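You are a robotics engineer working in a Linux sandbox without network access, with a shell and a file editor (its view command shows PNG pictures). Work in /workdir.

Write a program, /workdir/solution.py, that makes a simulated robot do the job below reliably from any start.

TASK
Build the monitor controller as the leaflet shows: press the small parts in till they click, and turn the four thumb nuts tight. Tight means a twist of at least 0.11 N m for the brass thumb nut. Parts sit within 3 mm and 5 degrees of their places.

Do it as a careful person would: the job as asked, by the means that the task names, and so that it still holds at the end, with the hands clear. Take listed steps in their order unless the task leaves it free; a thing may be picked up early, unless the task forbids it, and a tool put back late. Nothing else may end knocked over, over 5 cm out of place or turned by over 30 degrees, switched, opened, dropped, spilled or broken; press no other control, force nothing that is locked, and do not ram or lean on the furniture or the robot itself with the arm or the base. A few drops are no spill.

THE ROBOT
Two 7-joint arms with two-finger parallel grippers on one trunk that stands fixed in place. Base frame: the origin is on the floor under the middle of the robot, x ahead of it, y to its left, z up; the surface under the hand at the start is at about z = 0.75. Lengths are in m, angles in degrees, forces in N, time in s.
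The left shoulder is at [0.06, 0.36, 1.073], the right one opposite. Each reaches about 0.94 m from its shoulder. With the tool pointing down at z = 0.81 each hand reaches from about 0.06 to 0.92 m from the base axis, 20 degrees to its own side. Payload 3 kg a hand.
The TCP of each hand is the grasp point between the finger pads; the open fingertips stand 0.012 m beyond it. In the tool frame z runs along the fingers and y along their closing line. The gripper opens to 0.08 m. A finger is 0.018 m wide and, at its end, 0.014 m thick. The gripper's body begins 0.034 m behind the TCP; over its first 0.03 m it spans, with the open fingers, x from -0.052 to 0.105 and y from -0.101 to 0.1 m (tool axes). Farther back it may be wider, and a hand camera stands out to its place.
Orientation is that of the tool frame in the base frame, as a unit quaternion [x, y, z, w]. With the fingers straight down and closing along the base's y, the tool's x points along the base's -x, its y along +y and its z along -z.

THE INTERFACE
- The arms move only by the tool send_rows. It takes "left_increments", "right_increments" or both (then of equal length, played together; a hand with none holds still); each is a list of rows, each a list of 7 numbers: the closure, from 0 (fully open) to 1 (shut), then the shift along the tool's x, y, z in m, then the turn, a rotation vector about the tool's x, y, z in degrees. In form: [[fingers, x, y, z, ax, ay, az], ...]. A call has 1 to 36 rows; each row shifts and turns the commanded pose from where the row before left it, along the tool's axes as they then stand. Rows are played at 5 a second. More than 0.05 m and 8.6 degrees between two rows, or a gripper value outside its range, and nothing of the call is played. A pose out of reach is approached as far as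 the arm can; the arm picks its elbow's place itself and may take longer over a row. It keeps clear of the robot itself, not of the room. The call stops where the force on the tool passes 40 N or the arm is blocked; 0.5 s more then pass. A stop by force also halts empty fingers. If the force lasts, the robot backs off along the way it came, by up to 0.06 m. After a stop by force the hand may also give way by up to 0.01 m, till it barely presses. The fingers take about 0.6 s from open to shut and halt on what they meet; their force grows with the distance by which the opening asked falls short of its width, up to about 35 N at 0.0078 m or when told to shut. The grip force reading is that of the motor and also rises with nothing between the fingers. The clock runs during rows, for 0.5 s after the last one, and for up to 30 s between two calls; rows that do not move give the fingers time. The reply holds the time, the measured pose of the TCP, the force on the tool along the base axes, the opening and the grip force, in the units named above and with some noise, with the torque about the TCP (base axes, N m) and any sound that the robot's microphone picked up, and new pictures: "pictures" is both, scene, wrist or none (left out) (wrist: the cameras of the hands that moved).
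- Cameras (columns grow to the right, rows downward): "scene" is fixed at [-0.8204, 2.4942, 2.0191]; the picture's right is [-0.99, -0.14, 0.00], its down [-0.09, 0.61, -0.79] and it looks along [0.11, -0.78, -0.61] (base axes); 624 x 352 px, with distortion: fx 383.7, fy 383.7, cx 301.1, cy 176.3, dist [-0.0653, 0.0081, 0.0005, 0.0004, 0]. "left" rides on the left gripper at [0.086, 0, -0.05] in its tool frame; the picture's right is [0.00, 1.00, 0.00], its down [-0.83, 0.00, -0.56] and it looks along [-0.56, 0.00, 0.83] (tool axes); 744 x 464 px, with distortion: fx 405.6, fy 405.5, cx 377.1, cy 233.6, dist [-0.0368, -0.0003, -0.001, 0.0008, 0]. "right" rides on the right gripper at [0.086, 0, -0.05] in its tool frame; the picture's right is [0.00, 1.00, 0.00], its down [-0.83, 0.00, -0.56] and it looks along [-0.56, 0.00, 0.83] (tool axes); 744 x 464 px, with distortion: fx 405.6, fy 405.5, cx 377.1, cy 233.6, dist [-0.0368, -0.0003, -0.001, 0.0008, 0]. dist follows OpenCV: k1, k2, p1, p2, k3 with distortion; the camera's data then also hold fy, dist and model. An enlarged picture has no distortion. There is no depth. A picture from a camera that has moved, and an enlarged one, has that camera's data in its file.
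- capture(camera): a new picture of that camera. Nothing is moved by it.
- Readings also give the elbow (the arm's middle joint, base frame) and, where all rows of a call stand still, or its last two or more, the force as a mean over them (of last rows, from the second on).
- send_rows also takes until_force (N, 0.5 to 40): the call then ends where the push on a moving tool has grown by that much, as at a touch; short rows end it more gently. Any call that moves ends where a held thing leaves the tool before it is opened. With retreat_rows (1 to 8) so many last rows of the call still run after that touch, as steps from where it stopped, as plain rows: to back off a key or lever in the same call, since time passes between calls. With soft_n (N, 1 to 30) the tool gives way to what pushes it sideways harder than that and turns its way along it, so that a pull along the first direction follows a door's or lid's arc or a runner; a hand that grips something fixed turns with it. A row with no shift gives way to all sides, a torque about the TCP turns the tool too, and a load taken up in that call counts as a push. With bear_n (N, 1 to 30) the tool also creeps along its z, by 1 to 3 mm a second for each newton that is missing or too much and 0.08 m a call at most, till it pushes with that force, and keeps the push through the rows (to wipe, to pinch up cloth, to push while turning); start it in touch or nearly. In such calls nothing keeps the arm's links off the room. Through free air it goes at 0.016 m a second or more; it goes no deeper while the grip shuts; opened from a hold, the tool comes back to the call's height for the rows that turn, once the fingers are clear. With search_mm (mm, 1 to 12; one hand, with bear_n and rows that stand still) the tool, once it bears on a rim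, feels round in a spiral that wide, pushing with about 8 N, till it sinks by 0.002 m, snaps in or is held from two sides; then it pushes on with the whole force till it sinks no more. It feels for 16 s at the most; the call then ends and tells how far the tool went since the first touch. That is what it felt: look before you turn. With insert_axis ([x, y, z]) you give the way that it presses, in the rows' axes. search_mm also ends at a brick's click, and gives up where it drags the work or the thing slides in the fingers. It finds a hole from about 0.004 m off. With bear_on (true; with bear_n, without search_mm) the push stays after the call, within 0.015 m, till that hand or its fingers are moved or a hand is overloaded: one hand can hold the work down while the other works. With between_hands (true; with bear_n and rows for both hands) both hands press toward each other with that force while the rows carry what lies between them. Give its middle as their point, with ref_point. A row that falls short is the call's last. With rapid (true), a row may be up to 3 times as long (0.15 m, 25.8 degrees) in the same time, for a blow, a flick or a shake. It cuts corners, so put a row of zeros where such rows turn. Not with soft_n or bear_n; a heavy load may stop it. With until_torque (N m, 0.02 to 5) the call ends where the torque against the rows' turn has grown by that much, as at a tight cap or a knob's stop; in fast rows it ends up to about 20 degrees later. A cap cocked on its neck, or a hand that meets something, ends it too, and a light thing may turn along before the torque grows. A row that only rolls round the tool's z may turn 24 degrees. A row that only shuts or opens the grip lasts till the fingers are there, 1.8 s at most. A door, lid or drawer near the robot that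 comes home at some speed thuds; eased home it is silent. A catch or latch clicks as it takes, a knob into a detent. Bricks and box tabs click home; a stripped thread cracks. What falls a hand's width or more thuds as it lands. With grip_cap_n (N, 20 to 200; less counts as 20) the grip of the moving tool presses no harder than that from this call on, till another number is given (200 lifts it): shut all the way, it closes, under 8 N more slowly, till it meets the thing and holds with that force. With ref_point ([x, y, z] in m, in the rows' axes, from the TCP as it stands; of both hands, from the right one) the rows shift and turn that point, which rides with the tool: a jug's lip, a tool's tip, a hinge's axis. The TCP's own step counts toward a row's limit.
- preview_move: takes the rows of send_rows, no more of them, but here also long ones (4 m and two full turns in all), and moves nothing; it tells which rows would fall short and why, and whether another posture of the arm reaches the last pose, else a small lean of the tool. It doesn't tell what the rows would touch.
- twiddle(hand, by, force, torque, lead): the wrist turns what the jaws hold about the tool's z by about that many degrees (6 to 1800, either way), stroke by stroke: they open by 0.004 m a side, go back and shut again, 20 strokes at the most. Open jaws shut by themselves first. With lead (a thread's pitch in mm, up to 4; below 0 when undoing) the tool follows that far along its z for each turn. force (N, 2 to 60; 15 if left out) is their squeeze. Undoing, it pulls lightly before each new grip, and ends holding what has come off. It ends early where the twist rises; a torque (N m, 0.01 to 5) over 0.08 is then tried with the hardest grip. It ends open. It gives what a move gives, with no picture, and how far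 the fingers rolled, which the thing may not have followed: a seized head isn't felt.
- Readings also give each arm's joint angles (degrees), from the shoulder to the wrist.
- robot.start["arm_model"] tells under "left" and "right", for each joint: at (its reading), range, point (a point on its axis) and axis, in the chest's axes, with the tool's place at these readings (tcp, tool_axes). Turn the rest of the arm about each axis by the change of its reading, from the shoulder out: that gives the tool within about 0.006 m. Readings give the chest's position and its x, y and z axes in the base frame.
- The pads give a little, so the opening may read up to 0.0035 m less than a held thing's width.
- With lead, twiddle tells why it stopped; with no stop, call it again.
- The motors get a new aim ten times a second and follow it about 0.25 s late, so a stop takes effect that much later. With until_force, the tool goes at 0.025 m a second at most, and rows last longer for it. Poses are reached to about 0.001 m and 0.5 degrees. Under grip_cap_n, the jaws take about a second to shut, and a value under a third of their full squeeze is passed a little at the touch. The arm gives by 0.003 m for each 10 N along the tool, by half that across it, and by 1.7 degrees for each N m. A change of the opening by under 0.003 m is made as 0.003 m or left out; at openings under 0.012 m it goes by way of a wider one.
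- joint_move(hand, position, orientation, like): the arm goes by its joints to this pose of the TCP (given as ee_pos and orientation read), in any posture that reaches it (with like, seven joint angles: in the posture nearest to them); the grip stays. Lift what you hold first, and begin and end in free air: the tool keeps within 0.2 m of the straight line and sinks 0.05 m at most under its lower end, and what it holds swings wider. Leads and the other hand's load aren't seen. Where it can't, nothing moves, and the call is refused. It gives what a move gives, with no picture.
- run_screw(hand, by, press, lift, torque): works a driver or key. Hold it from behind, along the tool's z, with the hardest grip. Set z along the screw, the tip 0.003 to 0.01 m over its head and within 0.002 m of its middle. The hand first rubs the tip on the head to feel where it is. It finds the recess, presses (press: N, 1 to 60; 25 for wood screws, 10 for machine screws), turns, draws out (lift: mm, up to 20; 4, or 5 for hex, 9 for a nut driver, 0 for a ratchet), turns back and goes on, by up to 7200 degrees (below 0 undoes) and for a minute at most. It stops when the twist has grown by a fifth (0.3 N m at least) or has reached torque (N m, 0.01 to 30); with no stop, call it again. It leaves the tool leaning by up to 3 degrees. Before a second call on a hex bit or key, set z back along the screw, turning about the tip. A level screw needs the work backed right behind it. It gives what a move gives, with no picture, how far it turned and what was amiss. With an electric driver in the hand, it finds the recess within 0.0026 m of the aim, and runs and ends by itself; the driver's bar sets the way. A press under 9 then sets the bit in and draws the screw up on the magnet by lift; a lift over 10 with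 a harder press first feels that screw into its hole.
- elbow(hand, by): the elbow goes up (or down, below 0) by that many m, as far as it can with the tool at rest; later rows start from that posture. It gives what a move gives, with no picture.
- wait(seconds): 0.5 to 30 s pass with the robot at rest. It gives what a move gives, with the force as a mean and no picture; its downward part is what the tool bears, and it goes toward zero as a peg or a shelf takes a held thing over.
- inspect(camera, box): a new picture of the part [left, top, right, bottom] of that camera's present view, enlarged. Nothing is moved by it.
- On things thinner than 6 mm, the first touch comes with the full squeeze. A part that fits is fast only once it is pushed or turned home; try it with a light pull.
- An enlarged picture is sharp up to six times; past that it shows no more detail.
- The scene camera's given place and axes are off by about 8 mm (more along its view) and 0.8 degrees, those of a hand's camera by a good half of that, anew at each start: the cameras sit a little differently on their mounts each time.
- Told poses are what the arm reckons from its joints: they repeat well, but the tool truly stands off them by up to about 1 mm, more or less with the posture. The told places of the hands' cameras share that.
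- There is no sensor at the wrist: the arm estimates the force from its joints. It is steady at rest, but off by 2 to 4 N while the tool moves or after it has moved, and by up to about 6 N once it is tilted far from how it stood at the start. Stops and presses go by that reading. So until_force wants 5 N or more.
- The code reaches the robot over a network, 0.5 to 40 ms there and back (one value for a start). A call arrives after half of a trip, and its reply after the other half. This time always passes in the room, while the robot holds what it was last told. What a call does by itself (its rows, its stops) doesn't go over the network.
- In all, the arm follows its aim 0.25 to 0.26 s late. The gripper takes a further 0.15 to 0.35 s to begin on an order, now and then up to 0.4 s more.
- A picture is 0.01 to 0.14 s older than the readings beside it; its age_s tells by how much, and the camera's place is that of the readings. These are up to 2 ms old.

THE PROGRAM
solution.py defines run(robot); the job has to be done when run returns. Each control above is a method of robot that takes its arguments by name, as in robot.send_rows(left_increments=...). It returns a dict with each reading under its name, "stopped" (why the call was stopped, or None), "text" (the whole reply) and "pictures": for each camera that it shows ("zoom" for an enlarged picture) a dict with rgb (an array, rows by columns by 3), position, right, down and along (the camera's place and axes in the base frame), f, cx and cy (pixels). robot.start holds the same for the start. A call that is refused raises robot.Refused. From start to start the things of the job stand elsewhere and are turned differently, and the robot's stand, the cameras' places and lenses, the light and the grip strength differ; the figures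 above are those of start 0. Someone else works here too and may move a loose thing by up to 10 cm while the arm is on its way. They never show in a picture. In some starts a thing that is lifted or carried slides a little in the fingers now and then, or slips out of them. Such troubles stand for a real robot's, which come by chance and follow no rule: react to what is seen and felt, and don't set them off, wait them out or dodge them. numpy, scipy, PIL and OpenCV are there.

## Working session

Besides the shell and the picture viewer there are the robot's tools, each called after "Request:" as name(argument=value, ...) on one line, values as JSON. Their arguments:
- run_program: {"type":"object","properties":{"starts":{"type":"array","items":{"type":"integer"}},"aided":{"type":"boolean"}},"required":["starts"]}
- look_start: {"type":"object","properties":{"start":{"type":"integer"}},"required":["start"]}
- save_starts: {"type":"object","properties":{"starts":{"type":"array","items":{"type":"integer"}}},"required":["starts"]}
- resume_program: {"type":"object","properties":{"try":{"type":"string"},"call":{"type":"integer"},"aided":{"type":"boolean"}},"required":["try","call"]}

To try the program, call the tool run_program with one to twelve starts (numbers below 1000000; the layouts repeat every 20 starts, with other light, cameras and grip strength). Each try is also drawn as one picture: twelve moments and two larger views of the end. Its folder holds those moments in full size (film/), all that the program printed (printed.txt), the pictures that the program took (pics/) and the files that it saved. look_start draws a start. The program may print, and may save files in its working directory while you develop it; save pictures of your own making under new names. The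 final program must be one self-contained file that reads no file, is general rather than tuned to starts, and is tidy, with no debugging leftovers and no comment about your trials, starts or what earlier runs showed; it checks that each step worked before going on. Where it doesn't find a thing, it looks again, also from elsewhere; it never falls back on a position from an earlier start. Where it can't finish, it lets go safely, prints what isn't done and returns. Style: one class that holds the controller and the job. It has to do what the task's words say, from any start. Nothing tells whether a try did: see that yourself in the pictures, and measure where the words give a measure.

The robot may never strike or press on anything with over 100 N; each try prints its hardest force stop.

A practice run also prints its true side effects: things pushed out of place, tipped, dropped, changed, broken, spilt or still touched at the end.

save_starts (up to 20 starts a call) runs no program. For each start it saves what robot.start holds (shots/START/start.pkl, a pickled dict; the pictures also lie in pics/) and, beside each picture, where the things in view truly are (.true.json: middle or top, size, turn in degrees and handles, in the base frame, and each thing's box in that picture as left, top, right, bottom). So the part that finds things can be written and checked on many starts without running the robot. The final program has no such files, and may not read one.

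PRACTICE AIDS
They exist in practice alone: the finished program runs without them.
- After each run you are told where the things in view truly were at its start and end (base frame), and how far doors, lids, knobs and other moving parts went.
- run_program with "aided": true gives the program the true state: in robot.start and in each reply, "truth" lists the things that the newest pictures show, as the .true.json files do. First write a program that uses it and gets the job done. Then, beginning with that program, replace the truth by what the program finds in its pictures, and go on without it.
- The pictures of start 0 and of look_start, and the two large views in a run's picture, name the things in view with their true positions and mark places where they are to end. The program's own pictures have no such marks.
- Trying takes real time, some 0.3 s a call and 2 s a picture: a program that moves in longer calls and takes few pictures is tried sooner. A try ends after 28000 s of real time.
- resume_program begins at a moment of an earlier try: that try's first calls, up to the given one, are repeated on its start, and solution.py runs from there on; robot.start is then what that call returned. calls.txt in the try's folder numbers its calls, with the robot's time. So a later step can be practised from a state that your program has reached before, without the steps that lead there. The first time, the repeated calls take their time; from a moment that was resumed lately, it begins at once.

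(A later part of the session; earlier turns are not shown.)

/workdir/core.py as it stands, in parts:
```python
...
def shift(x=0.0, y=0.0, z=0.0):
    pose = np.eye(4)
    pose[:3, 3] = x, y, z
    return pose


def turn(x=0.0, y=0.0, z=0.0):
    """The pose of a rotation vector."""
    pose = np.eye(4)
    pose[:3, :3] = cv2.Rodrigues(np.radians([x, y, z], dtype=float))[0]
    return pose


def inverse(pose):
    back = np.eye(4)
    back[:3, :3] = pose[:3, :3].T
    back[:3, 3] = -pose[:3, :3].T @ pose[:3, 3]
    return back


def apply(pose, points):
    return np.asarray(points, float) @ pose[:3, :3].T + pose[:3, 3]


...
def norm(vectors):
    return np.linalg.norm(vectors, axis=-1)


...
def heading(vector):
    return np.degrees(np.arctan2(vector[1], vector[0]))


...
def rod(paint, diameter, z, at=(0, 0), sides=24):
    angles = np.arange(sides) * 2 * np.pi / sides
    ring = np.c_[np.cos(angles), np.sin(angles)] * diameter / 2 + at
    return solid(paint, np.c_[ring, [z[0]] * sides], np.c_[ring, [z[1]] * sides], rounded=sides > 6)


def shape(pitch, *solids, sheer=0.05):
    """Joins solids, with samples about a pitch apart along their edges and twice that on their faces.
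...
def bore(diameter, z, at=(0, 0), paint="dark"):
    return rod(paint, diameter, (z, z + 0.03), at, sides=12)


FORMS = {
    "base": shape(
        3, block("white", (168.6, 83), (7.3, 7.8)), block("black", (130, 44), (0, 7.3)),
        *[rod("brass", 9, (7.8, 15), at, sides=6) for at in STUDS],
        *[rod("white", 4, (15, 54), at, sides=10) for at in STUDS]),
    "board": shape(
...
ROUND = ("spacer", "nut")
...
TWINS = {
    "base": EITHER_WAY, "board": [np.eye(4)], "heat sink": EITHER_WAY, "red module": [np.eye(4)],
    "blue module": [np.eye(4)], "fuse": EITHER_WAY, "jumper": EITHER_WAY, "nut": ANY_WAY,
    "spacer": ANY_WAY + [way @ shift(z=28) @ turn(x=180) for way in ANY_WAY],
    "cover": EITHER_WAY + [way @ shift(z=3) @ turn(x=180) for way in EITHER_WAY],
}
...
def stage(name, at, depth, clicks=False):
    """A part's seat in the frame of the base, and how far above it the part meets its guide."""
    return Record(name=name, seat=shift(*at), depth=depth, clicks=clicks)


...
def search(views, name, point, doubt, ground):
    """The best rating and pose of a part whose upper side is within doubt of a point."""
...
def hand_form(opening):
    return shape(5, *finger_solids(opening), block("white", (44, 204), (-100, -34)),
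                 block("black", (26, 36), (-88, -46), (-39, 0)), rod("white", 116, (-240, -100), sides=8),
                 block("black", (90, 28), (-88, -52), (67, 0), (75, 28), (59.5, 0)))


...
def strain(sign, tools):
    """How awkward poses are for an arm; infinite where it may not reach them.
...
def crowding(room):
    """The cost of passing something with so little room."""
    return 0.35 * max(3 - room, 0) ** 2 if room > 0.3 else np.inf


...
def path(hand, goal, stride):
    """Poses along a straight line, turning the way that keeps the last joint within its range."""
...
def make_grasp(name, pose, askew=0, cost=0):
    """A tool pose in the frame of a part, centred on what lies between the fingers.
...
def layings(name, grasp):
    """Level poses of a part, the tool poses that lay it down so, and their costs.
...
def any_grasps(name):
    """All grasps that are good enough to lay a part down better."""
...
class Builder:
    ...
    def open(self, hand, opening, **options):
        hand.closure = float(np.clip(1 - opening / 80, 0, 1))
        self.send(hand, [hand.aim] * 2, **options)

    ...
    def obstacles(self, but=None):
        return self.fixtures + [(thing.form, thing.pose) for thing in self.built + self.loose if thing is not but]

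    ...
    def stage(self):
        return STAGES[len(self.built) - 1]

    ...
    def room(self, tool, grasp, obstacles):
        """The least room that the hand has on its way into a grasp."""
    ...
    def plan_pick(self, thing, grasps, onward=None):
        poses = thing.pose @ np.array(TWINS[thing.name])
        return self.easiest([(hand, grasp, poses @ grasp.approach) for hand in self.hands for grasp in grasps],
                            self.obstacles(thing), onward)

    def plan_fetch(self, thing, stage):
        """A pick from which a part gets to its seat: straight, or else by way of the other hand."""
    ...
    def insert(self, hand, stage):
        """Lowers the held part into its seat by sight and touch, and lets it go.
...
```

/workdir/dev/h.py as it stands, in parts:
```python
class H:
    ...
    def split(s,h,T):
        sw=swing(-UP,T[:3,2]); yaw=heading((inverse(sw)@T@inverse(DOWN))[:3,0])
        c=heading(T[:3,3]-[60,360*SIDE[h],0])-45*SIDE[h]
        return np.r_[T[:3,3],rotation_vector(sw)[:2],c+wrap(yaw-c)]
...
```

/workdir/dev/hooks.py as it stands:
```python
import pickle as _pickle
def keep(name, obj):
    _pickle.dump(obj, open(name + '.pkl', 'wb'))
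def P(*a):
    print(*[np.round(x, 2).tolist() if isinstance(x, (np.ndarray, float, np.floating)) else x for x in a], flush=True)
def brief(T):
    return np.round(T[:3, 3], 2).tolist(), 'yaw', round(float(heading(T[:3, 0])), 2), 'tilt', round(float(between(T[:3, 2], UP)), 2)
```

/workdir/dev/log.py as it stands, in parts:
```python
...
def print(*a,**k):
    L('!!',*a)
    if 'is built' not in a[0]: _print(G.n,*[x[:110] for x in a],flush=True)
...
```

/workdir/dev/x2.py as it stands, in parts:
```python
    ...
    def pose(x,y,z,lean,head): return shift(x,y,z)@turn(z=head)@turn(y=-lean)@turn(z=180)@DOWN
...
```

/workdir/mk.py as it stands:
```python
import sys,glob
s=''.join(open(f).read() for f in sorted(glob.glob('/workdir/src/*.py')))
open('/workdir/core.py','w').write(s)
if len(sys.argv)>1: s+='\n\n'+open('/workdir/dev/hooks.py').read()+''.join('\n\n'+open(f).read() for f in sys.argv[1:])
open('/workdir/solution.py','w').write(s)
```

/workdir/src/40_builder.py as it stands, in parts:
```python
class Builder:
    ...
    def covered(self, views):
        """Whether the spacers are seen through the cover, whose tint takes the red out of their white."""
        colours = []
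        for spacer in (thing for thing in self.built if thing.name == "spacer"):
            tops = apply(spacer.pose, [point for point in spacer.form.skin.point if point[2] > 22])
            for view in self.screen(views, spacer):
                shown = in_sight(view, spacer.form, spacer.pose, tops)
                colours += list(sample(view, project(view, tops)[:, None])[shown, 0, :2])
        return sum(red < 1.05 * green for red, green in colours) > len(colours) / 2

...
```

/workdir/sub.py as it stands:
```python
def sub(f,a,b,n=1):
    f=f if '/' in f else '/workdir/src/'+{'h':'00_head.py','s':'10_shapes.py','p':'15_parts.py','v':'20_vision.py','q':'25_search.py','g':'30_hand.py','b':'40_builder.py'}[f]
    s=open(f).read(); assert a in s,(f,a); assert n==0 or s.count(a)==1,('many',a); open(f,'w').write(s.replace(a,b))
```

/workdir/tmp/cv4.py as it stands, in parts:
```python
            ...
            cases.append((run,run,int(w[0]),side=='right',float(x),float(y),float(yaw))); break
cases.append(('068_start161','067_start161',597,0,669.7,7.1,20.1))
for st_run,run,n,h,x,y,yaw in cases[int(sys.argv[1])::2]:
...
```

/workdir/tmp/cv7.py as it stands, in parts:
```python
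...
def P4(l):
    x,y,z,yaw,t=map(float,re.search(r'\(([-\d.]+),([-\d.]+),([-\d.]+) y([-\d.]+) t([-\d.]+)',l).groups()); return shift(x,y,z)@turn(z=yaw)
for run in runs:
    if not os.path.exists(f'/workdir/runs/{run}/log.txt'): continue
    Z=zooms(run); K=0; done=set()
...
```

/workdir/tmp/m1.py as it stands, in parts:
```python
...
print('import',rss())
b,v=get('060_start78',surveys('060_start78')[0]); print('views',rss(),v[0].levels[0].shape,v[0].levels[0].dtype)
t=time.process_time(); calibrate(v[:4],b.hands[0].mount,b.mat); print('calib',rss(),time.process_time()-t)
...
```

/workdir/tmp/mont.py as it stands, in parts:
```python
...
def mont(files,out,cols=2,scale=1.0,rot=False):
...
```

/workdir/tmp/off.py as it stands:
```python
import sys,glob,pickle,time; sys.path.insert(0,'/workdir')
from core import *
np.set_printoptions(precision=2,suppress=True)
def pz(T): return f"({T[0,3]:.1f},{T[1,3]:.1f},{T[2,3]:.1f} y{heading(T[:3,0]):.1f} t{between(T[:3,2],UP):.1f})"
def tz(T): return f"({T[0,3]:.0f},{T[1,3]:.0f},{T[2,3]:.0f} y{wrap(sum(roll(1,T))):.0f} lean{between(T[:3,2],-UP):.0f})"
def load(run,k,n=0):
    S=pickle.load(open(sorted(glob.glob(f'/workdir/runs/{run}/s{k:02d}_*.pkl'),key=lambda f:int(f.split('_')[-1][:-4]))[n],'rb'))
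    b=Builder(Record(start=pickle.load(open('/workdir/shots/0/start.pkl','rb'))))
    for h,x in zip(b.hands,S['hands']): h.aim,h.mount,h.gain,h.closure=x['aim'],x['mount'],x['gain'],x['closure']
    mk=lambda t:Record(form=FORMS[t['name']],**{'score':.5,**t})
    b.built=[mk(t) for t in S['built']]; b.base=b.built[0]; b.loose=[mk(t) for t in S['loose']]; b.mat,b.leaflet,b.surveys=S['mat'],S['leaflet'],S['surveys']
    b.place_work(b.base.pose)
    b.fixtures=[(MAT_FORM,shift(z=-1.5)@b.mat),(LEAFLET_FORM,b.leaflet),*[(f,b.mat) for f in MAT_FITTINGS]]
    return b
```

```bash
cd /workdir; sed -i 's/red < 1.05 \* green/red < 1.02 * green/' src/40_builder.py; python3 mk.py; cd tmp; python3 - <<'E'
from mont import mont
r='/workdir/runs/067_start176/pics/'
mont([r+f'{n}_zoom.png' for n in (831,833,842,886,888,896,934,938,973,1006,1009,1018,1057,1060,1069,1105,1107,1118,1156,1158,1166)],'m176.png',3,0.5,True)
E
cd ..; grep -h -A4 "take nut [lr]" runs/06[0-8]_start*/log.txt | grep -A3 "take nut [lr].*lean\(2[5-9]\|[3-9][0-9]\))" | grep -v "^--" | grep -v sight_load | cut -c1-150 | head -90
```

```text
 847 take nut right (827,-124,775 y27 lean30) cost 1.9 touch 31 room 4.5
 852 take nut 0.55 (828.3,-122.7,757.2 y12.4 t1.0) moved [0.6, 0.5, 0.3] [0.0, 0.0, 0.0] truth[-0.3, -0.2, 0.1] y-13.0 t0
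 855   held 17.3 of 18.5 miss [-0.3, 0.0, 0.4]
 864 take nut left (842,60,775 y-24 lean30) cost 2.6 touch 31 room 3.2
 869 take nut 0.58 (843.7,60.0,757.1 y-53.5 t0.2) moved [0.6, -0.0, 0.2] [-0.0, 0.1, 0.0] truth[-0.7, -1.0, 0.2] y111.0 t0
 872   held 17.4 of 18.5 miss [0.2, 0.0, -0.7]
 873 take nut right (777,8,775 y46 lean30) cost 2.0 touch 31 room 4.8
 882 take nut 0.64 (778.7,8.4,757.0 y-164.5 t0.4) moved [0.7, -0.3, 0.2] [-0.0, 0.0, -0.0] truth[0.3, 0.6, 0.2] y155.0 t0
 885   held 16.2 of 18.5 miss [0.0, 0.0, 0.5]
 835 take nut right (869,-9,772 y-177 lean45) cost 7.6 touch 23 room 4.5
 843 take nut 0.47 (861.8,-7.4,759.4 y88.2 t90.8) moved [-0.2, -0.0, 0.0] [0.0, -0.0, -0.0] truth[0.5, -1.4, -1.4] y88.0 t90
 846   held 15.8 of 18.5 miss [0.8, 0.0, 0.0]
1560 take nut right (677,-150,777 y-65 lean60) cost 6.9 touch 18 room 2.2
1567 take nut 0.54 (674.6,-145.1,768.4 y114.7 t179.6) moved [-0.3, 0.1, -0.0] [0.0, 0.0, 0.0] truth[0.3, -0.9, 0.4] y-103.0 t180
1569 feel take touch left [2.0, -2.5, 1.8] F [2.4, -1.1, 0.5] 
1569 !! Trouble with the nut: the fingers meet something on their way to the nut
 881 take nut left (511,-41,773 y-125 lean45) cost 6.7 touch 15 room 3.1
 892 take nut 0.55 (512.6,-39.0,768.4 y99.5 t179.7) moved [-0.5, -0.4, 0.0] [-0.0, 0.1, 0.0] truth[0.4, -0.0, 0.4] y30.0 t180
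 895   held 16.2 of 18.5 miss [-0.1, 0.0, -0.2]
 847 take nut right (869,-13,776 y172 lean46) cost 9.0 touch 10 room 2.9
 855 take nut 0.45 (861.7,-8.7,759.5 y88.6 t91.0) moved [-0.4, -0.1, 0.0] [-0.0, -0.0, -0.1] truth[0.6, -0.2, -1.4] y88.0 t90
 858 !! Trouble with the nut: the fingers shut to 12.4 mm on the nut
 893 stock 23 s (728.1,103.2,757.0 y-5.8 t0.0) nut[867,-9,759]0.44
 902 take nut right (867,-12,771 y-5 lean34) cost 9.1 touch 9 room 1.9
 913 take nut 0.39 (862.7,-8.3,759.2 y89.1 t89.6) moved [0.1, 0.6, -0.0] [-0.0, 0.0, -0.1] truth[-0.5, 0.4, -1.2] y88.0 t90
 916   held 15.8 of 18.5 miss [-0.0, 0.0, 0.2]
 849 take nut right (598,-238,776 y-40 lean25) cost 2.4 touch 25 room 6.0
 855 take nut 0.65 (605.7,-244.2,760.5 y-130.2 t49.8) moved [0.1, 0.1, -0.0] [0.0, 0.0, -0.1] truth[-0.3, -0.7, -0.2] y-8.0 t50
 858   held 16.3 of 18.5 miss [-0.0, 0.0, -0.2]
 930 take nut right (665,-49,773 y119 lean45) cost 6.2 touch 15 room 3.0
 935 take nut 0.56 (667.1,-51.8,768.4 y104.4 t179.5) moved [0.2, -0.0, -0.0] [-0.0, 0.1, 0.0] truth[-0.2, -0.2, 0.4] y-173.0 t180
 938   held 16.0 of 18.5 miss [-0.2, 0.0, -0.6]
 885 take nut left (842,60,775 y-25 lean31) cost 3.3 touch 31 room 3.4
 890 take nut 0.55 (843.8,59.8,757.2 y-69.4 t0.8) moved [0.6, -0.1, 0.3] [-0.1, -0.0, 0.0] truth[-0.8, -0.8, 0.1] y111.0 t0
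 893   held 17.1 of 18.5 miss [0.4, 0.0, -0.1]
 861 take nut right (869,-13,776 y172 lean46) cost 9.1 touch 10 room 2.7
 869 take nut 0.43 (861.8,-9.1,759.4 y87.9 t90.7) moved [0.2, -0.3, -0.0] [-0.0, -0.0, 0.0] truth[0.4, 0.3, -1.3] y88.0 t90
 872   held 12.8 of 16.0 miss [0.7, 0.0, -0.5]
 873 STOP send_rows stopped in row 4 (right hand): the held thing left the tool; the commanded pose is now the measured one
 913 take nut right (867,-16,771 y-14 lean32) cost 10.7 touch 9 room 0.6
 918 take nut 0.36 (862.1,-11.9,759.4 y80.4 t90.9) moved [0.0, -0.0, -0.0] [0.0, 0.0, 0.0] truth[0.2, -0.1, -1.3] y80.0 t90
 921   held 15.9 of 18.5 miss [1.1, 0.0, 0.3]
```

View /workdir/tmp/m176.png

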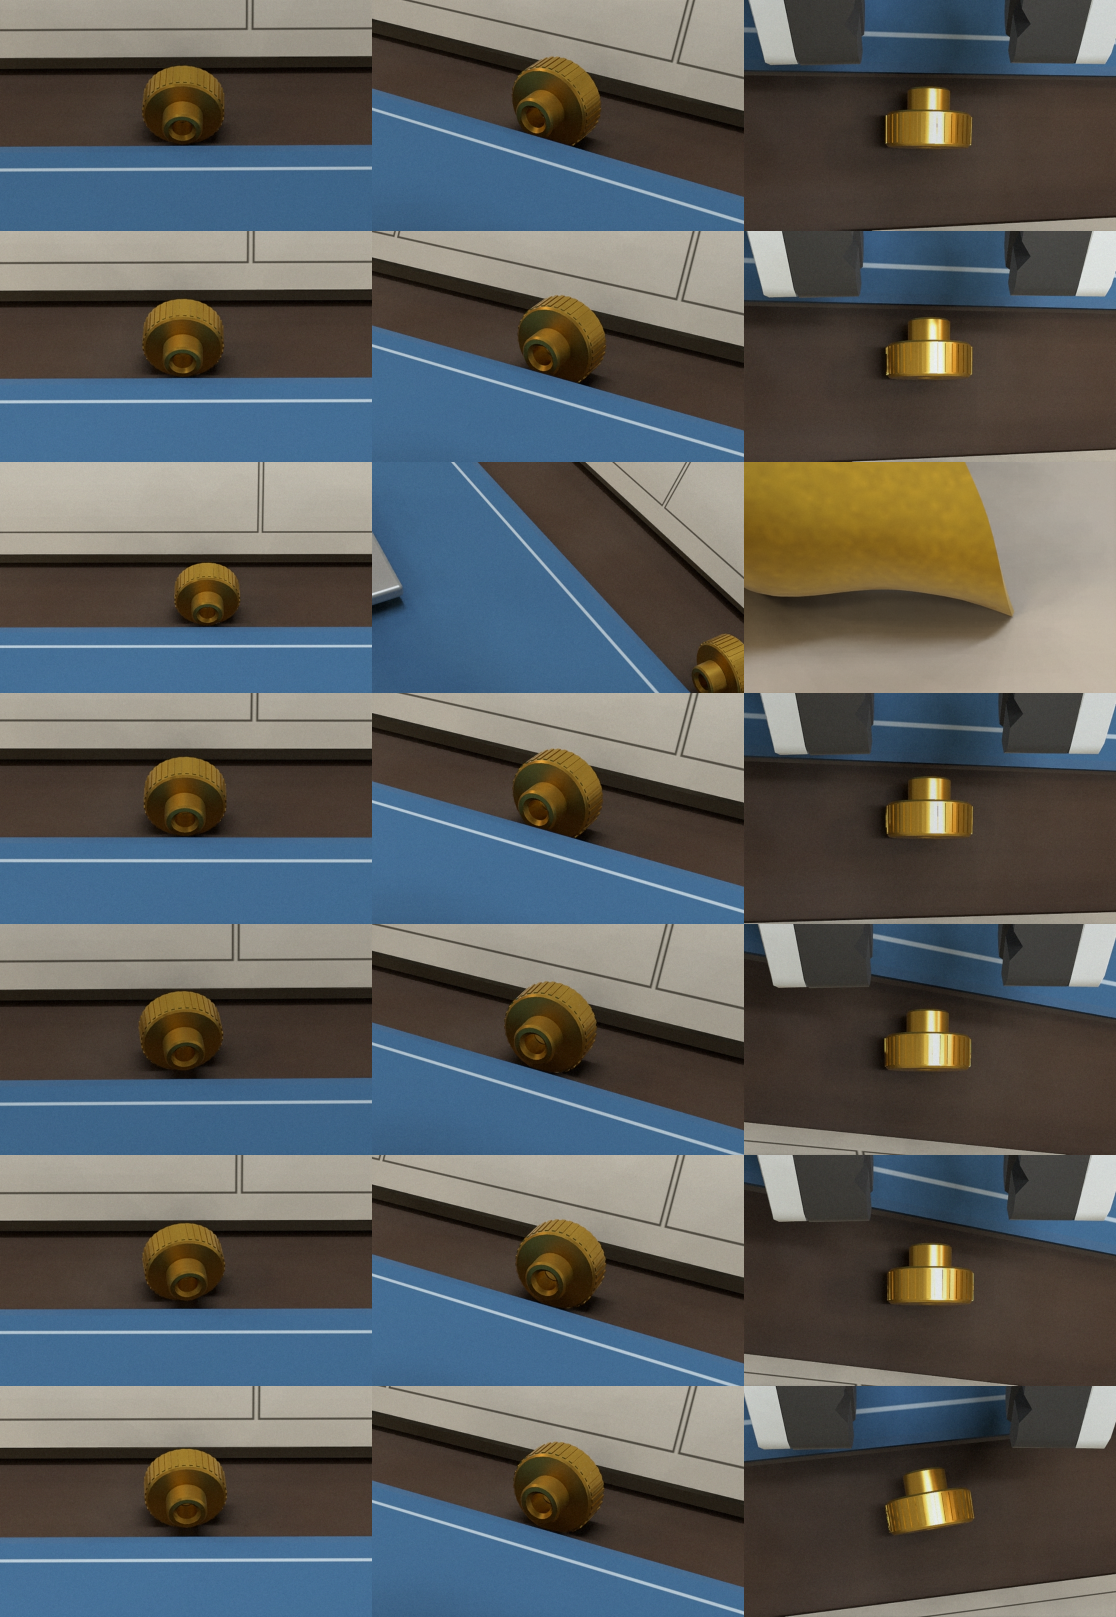

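```bash
cd /workdir/tmp; cat > ne.py <<'E'
from off import *
b=load('068_start176',15); th=[t for t in b.loose if t.name=='nut'][0]; print(pz(th.pose))
def opts(z,n=14):
    th.pose=shift(861.8,-9,z)@turn(z=88)@turn(x=90); th.pose=th.pose@turn(z=heading(th.pose[2,:2])-90); print('z',z,pz(th.pose),apply(th.pose,th.form.middle))
    print(' fetch',b.plan_fetch(th,b.stage()).cost)
    poses=th.pose@np.array(TWINS['nut']); out=[]
    for h in b.hands:
        for g in any_grasps('nut'):
            tools=poses@g.approach; c=strain(h.sign,tools)
            for k in np.flatnonzero(c+g.cost<13):
                if apply(tools[k],hand_form(g.opening).corners)[:,2].min()<748.8: continue
                out.append((c[k]+g.cost,h,g,tools[k]))
    out.sort(key=lambda o:o[0]); res=[]
    for c,h,g,t in out[:2500]:
        r=b.room(t,g,b.obstacles(th))
        if r>.3: res.append((c+crowding(r),h,g,t,r))
    res.sort(key=lambda o:o[0])
    for c,h,g,t,r in res[:n]: print(f'  {c:.1f} {h.side} {tz(t)} w{g.width:.1f} touch{g.touch} gcost{g.cost:.1f} room{r:.1f}', 'mid in tool',apply(inverse(t),apply(th.pose,[0,0,8.4])).round(1))
if __name__=='__main__':
    opts(759.3); opts(758.1)
E
time python3 ne.py
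```

```text
(870.5,-9.7,750.1 y6.6 t0.1)
z 759.3 (861.8,-9.0,759.3 y88.0 t90.0) [867.56  -9.2  759.3 ]
 fetch inf
  9.0 right (867,-12,771 y-6 lean33) w18.5 touch9 gcost3.7 room2.0 mid in tool [ 3.2 -0.  12.5]
  9.0 right (867,-12,771 y-6 lean33) w18.5 touch9 gcost3.7 room2.0 mid in tool [ 3.2  0.  12.5]
  9.3 right (867,-12,771 y174 lean33) w18.5 touch9 gcost3.7 room2.0 mid in tool [-3.2  0.  12.5]
  9.3 right (867,-12,771 y174 lean33) w18.5 touch9 gcost3.7 room2.0 mid in tool [-3.2  0.  12.5]
  9.5 right (869,-14,776 y172 lean47) w16.0 touch10 gcost4.3 room2.1 mid in tool [-11.1   0.   13.1]
  10.0 right (869,-11,772 y167 lean44) w18.5 touch23 gcost3.9 room3.7 mid in tool [-8.1 -0.5 10. ]
  10.0 right (869,-11,772 y167 lean44) w18.5 touch23 gcost3.9 room3.7 mid in tool [-8.1 -0.5 10. ]
  10.2 right (868,-11,773 y167 lean44) w18.5 touch18 gcost4.3 room4.8 mid in tool [-8.1 -0.8 11.5]
  10.2 right (868,-11,773 y167 lean44) w18.5 touch18 gcost4.3 room4.8 mid in tool [-8.1 -0.8 11.5]
  10.5 right (869,-9,776 y178 lean45) w16.0 touch10 gcost4.3 room3.9 mid in tool [-11.1   0.   13.1]
  10.5 right (869,-11,772 y-177 lean46) w18.5 touch23 gcost3.9 room1.0 mid in tool [-8.1  0.5 10. ]
  10.5 right (869,-11,772 y-177 lean46) w18.5 touch23 gcost3.9 room1.0 mid in tool [-8.1  0.5 10. ]
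  10.9 right (869,-9,772 y178 lean45) w18.5 touch23 gcost2.9 room0.9 mid in tool [-8.1  0.  10.1]
  10.9 right (869,-9,772 y178 lean45) w18.5 touch23 gcost2.9 room0.9 mid in tool [-8.1  0.  10.1]
z 758.1 (861.8,-9.0,758.1 y88.0 t90.0) [867.56  -9.2  758.1 ]
 fetch inf
  10.0 right (869,-11,771 y167 lean44) w18.5 touch23 gcost3.9 room3.1 mid in tool [-8.1 -0.5 10. ]
  10.0 right (869,-11,771 y167 lean44) w18.5 touch23 gcost3.9 room3.1 mid in tool [-8.1 -0.5 10. ]
  10.2 right (868,-11,772 y167 lean44) w18.5 touch18 gcost4.3 room3.6 mid in tool [-8.1 -0.8 11.5]
  10.2 right (868,-11,772 y167 lean44) w18.5 touch18 gcost4.3 room3.6 mid in tool [-8.1 -0.8 11.5]
  10.4 right (867,-12,770 y-6 lean33) w18.5 touch9 gcost3.7 room0.8 mid in tool [ 3.2 -0.  12.5]
  10.4 right (867,-12,770 y-6 lean33) w18.5 touch9 gcost3.7 room0.8 mid in tool [ 3.2 -0.  12.5]
  10.6 right (869,-9,775 y178 lean45) w16.0 touch10 gcost4.3 room3.0 mid in tool [-11.1   0.   13.1]
  10.7 right (867,-12,770 y174 lean33) w18.5 touch9 gcost3.7 room0.8 mid in tool [-3.2  0.  12.5]
  10.7 right (867,-12,770 y174 lean33) w18.5 touch9 gcost3.7 room0.8 mid in tool [-3.2  0.  12.5]
  10.8 right (869,-14,775 y172 lean47) w16.0 touch10 gcost4.3 room0.9 mid in tool [-11.1   0.   13.1]
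  11.0 right (871,-9,773 y178 lean45) w18.2 touch9 gcost4.5 room3.0 mid in tool [-11.1   0.   10.1]
  11.0 right (871,-9,773 y178 lean45) w18.2 touch9 gcost4.5 room3.0 mid in tool [-11.1   0.   10.1]
  12.6 right (865,-10,769 y167 lean44) w18.5 touch15 gcost4.6 room0.5 mid in tool [-3.6 -0.8 11.5]
  12.6 right (865,-10,769 y167 lean44) w18.5 touch15 gcost4.6 room0.5 mid in tool [-3.6 -0.8 11.5]
real	0m11.052s
user	0m16.276s
sys	0m0.088s
```

```bash
cd /workdir; python3 - <<'E'
import sys; sys.path.insert(0,'/workdir')
from sub import sub
sub('g','''    """All grasps that are good enough to lay a part down better."""
''','''    """All grasps that are good enough to lay a part down better.

    A round part is squeezed out unless the pads reach its full width, or that of its collar.
    """
''')
sub('g','''        grasp = make_grasp(name, pose)
        _, tools, costs = layings(name, grasp)
''','''        grasp = make_grasp(name, pose)
        on_rim = name in ROUND and abs(pose[2, 1]) < 0.5
        if on_rim and min(abs(grasp.width - full) for full in (FORMS[name].size[0], COLLAR)) > 0.2:
            continue
        _, tools, costs = layings(name, grasp)
''')
sub('p','''BOARD_TOP = 16.6
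''','''BOARD_TOP = 16.6
COLLAR = 9.0
KNURL = 1.2  # a nut on its rim stands lower by this much than its outline lets one think
''')
sub('p','''    "nut": shape(2, rod("brass", 18.5, (5.5, 11.3)), rod("brass", 9, (0.2, 5.5)), bore(4.6, 11.3), bore(4.4, 0.5),
                 sheer=0.8),''','''    "nut": shape(2, rod("brass", 18.5, (5.5, 11.3)), rod("brass", COLLAR, (0.2, 5.5)),
                 bore(4.6, 11.3), bore(4.4, 0.5), sheer=0.8),''')
sub('b','''        afloat = lowest[2] - ground
''','''        afloat = lowest[2] - ground + KNURL * norm(pose[2, :2]) * (name == "nut")
''')
sub('b','self.failures < 10:','self.failures < 12:')
E
python3 mk.py; cd tmp; cat > ne2.py <<'E'
from off import *
import re
for run in ('068_start176','065_start136','065_start121','068_start161','066_start158','060_start78','060_start61'):
    K=0
    for l in open(f'/workdir/runs/{run}/log.txt'):
        w=l.split()
        if w[1]=='=====': K=int(w[w.index('sim')-1]); first=True
        if w[1]=='study' and w[2]=='nut' and first:
            first=False
            x,y,z,yaw,t=map(float,re.search(r'\(([-\d.]+),([-\d.]+),([-\d.]+) y([-\d.]+) t([-\d.]+)',l).groups())
            if not 80<t<100: continue
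            b=load(run,K); th=min([o for o in b.loose if o.name=='nut'],key=lambda o:norm(o.pose[:2,3]-[x,y]))
            print(run,l.strip()[:130])
            for zz in (759.3,758.1):
                th.pose=shift(x,y,zz)@turn(z=yaw)@turn(x=t); p=b.plan_fetch(th,b.stage()); kind='fetch'
                if p.cost==np.inf: p=b.plan_pick(th,any_grasps('nut')); kind='any'
                print('   ',zz,kind,round(p.cost,1),*((p.hand.side,tz(p.tool),'w',round(p.grasp.width,1),'touch',p.grasp.touch,'room',round(b.room(p.tool,p.grasp,b.obstacles(th)),1)) if p.cost<np.inf else ()))
print(len(any_grasps('nut')),len(any_grasps('spacer')),sorted({round(g.width,1) for g in any_grasps('nut')}),sorted({round(g.width,1) for g in any_grasps('spacer')}))
E
python3 ne2.py; head -30 mc.py
```

```text
068_start176 861 study nut 0.52 (861.6,-8.8,759.1 y87.9 t90.8) moved [0.1, 0.0, -0.1] [0.0, 0.6, 0.0] truth[0.7, -0.0, -1.1] y88.0 t90
    759.3 any 9.4 right (869,-11,772 y-177 lean45) w 18.5 touch 23 room 1.9
    758.1 any 9.9 right (869,-11,771 y167 lean43) w 18.5 touch 23 room 2.8
068_start176 913 study nut 0.52 (862.1,-11.9,758.9 y80.4 t90.8) moved [0.2, 0.1, -0.2] [0.1, 0.7, -0.1] truth[0.2, -0.1, -0.8] y80.0 t90
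    759.3 any 9.2 right (869,-15,772 y175 lean45) w 18.5 touch 23 room 4.9
    758.1 any 9.3 right (869,-15,771 y175 lean45) w 18.5 touch 23 room 3.7
065_start136 847 study nut 0.53 (862.1,-8.6,758.8 y88.6 t91.1) moved [0.2, 0.1, -0.2] [0.1, 0.8, 0.0] truth[0.2, -0.3, -0.7] y88.0 t90
    759.3 any 10.0 right (868,-11,773 y168 lean43) w 18.5 touch 18 room 4.8
    758.1 any 10.1 right (868,-11,772 y168 lean43) w 18.5 touch 18 room 3.6
065_start136 902 study nut 0.51 (862.6,-9.0,758.8 y89.2 t89.6) moved [0.1, -0.1, -0.2] [0.1, -0.3, 0.0] truth[-0.4, 1.0, -0.9] y88.0 t90
    759.3 any 9.0 right (867,-12,771 y-5 lean34) w 18.5 touch 9 room 2.0
    758.1 any 10.1 right (870,-11,771 y168 lean44) w 18.5 touch 23 room 4.1
065_start121 789 study nut 0.61 (483.9,-20.3,758.9 y-89.9 t90.4) moved [0.2, -0.0, -0.3] [-0.0, -0.2, -0.4] truth[-0.2, 0.3, -0.9] y91.0 t90
    759.3 fetch 8.0 right (489,-20,769 y-180 lean0) w 9.0 touch 19 room 1.8
    758.1 fetch 8.6 right (489,-20,769 y-180 lean0) w 9.0 touch 12 room 2.1
068_start161 756 study nut 0.66 (484.2,-20.0,758.2 y-89.4 t89.5) moved [-0.0, -0.0, 0.0] [-0.1, 0.1, -0.1] truth[-0.4, 0.0, -0.3] y91.0 t90
    759.3 fetch 8.1 right (489,-20,769 y-179 lean1) w 9.0 touch 19 room 1.7
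    758.1 fetch 8.6 right (489,-20,769 y-179 lean1) w 9.0 touch 12 room 2.0
066_start158 818 study nut 0.6 (434.0,92.0,759.0 y-89.9 t90.2) moved [0.1, -0.0, -0.2] [-0.1, -0.2, 0.2] truth[-0.2, -0.0, -1.0] y90.0 t90
    759.3 fetch 7.6 right (439,92,769 y-180 lean0) w 9.0 touch 19 room 1.8
    758.1 fetch 8.1 right (439,92,769 y-180 lean0) w 9.0 touch 12 room 2.1
060_start78 757 study nut 0.64 (434.2,92.2,759.0 y-90.1 t89.9) moved [0.0, -0.0, -0.1] [-0.1, 0.1, -0.0] truth[-0.4, -0.2, -1.0] y90.0 t90
    759.3 fetch 7.6 right (439,92,769 y180 lean0) w 9.0 touch 19 room 1.8
    758.1 fetch 8.1 right (439,92,769 y180 lean0) w 9.0 touch 12 room 2.1
060_start61 768 study nut 0.63 (484.4,-20.1,758.7 y-89.5 t90.1) moved [0.2, -0.0, -0.4] [-0.2, -0.1, -0.4] truth[-0.6, 0.2, -0.6] y91.0 t90
    759.3 fetch 8.0 right (489,-20,769 y-180 lean0) w 9.0 touch 19 room 1.8
    758.1 fetch 8.5 right (489,-20,769 y-180 lean0) w 9.0 touch 12 room 2.1
3776 6096 [np.float64(5.8), np.float64(9.0), np.float64(11.1), np.float64(18.5)] [np.float64(12.1), np.float64(27.4)]
from off import *
def sim(b,t,st,verbose=False):
    steps=[]
    for _ in range(4):
        p=b.plan_fetch(t,st)
        if p.cost<np.inf: steps.append(('top' if p.straight else 'low')+f'{p.cost:.0f}'); return True,steps
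        p=b.plan_pick(t,any_grasps(t.name)); kind='any'
        if p.cost==np.inf: p=b.plan_pick(t,rough_grasps(t)); kind='rough'
        if p.cost==np.inf: steps.append('NONE'); return False,steps
        h=p.hand; h.load,h.grasp,h.hold,h.width=t,p.grasp,inverse(p.grasp.pose),p.grasp.width
        h.tool=p.tool; t.pose=h.tool@h.hold
        g=b.plan_set_down(h,st); h.load=None
        t.pose=g@h.hold; low=apply(t.pose,t.form.corners)[:,2].min()-MAT; t.pose=shift(z=-low)@t.pose
        steps.append(f'{kind}{p.cost:.0f} {h.side[0]} w{p.grasp.width:.0f} tch{p.grasp.touch} {tz(p.tool)}->{tz(g)} drop{low:.1f} t{between(t.pose[:3,2],UP):.0f}')
    return False,steps
def rest(b,name,rng,mode,near=None):
    f=FORMS[name]
    for _ in range(1000):
        xy=apply(b.mat,[rng.uniform(-185,185),rng.uniform(-340,340),0]) if near is None else near+np.r_[rng.normal(size=2)*25,0]
        ups={'nut':[(0,0,1),(0,0,-1),(0,0,-1),(1,0,0),(0,.77,.64)],'spacer':[(0,0,1),(1,0,0),(1,0,0)],'heat sink':[(0,0,1),(0,0,-1),(1,0,0),(0,1,0)]}.get(name,[(0,1,0),(0,-1,0),(0,1,0),(0,-1,0),(1,0,0),(0,0,-1)])
        up=ups[rng.integers(len(ups))]
        R=turn(z=rng.uniform(0,360))@(turn(x=180) if up==(0,0,-1) else swing(up,UP))
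        P=shift(*xy)@R@shift(*-f.middle); P=grounded(f,P,TABLE)
        obs=[(MAT_FORM,b.mat)]+b.obstacles()[1:]
        if gap(f,grounded(f,P,MAT),*obs[1])<0.5 or gap(f,P,*obs[1])<0.5: continue
        z=70
        while z>0 and min(gap(f,shift(z=z-1)@P,*o) for o in obs if norm(o[1][:2,3]-xy[:2])<400)>-0.01: z-=1
        P=shift(z=z)@P
        # supported under its middle?
        m=apply(P,f.middle); below=[np.r_[m[:2]+d,TABLE+z-1.2] for d in ((0,0),(2,0),(-2,0),(0,2),(0,-2))]
```

```bash
cd /workdir && python3 mk.py && wc -l solution.py && awk 'length>120' solution.py | head && diff -r src src_065 | head -150
```

```text
1696 solution.py
diff -r src/15_parts.py src_065/15_parts.py
5,6d4
< COLLAR = 9.0
< KNURL = 1.2  # a nut on its rim stands lower by this much than its outline lets one think
47,48c45,46
<     "nut": shape(2, rod("brass", 18.5, (5.5, 11.3)), rod("brass", COLLAR, (0.2, 5.5)),
<                  bore(4.6, 11.3), bore(4.4, 0.5), sheer=0.8),
---
>     "nut": shape(2, rod("brass", 18.5, (5.5, 11.3)), rod("brass", 9, (0.2, 5.5)), bore(4.6, 11.3), bore(4.4, 0.5),
>                  sheer=0.8),
diff -r src/30_hand.py src_065/30_hand.py
181,184c181
<     """All grasps that are good enough to lay a part down better.
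< 
<     A round part is squeezed out unless the pads reach its full width, or that of its collar.
<     """
---
>     """All grasps that are good enough to lay a part down better."""
194,196d190
<         on_rim = name in ROUND and abs(pose[2, 1]) < 0.5
<         if on_rim and min(abs(grasp.width - full) for full in (FORMS[name].size[0], COLLAR)) > 0.2:
<             continue
diff -r src/40_builder.py src_065/40_builder.py
240,242c240,241
<         if wanted[0] in ROUND or wanted[0] == "cover" and self.covered(views):
<             known += [Record(name=stage.name, pose=self.base.pose @ stage.seat)
<                       for stage in STAGES[len(self.built) - 1:] if stage.name == wanted[0]]
---
>         known += [Record(name=stage.name, pose=self.base.pose @ stage.seat)
>                   for stage in STAGES[len(self.built) - 1:] if stage.name == self.stage().name in ROUND]
251,260d249
<     def covered(self, views):
<         """Whether the spacers are seen through the cover, whose tint takes the red out of their white."""
<         colours = []
<         for spacer in (thing for thing in self.built if thing.name == "spacer"):
<             tops = apply(spacer.pose, [point for point in spacer.form.skin.point if point[2] > 22])
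<             for view in self.screen(views, spacer):
<                 shown = in_sight(view, spacer.form, spacer.pose, tops)
<                 colours += list(sample(view, project(view, tops)[:, None])[shown, 0, :2])
<         return sum(red < 1.02 * green for red, green in colours) > len(colours) / 2
< 
368,369c357
<         The clear cover is easily mixed up with its shadow, so it is also tried level on what may lie under it:
<         the spacers, or else the mat and the bars.
---
>         The clear cover is easily mixed up with its shadow, so it is also tried level, on the mat and on the bars.
377c365
<         for height in [] if name != "cover" else [self.stage().seat[2, 3]] if self.on_work(thing) else [0, 8]:
---
>         for height in (0, 8) if name == "cover" else ():
387c375
<         afloat = lowest[2] - ground + KNURL * norm(pose[2, :2]) * (name == "nut")
---
>         afloat = lowest[2] - ground
709,712c697,698
<             play, limit = (1.5, 3.5) if thing.name == "cover" else (0.3, 0.6 if stage.clicks else 2.5)
<             score, pose = polish(views, thing.name, thing.pose, [play, play, 3, 1, 1, 1], restarts=6)
<             absent = score < 0.3 or thing.name == "cover" and not self.covered(views)
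<             if absent or mismatch(thing.name, pose[None], thing.pose) > limit:
---
>             score, pose = polish(views, thing.name, thing.pose, [0.3, 0.3, 3, 1, 1, 1], restarts=6)
>             if score < 0.3 or mismatch(thing.name, pose[None], thing.pose) > (0.6 if stage.clicks else 2.5):
797c783
<         while len(self.built) <= len(STAGES) and self.failures < 12:
---
>         while len(self.built) <= len(STAGES) and self.failures < 10:
```

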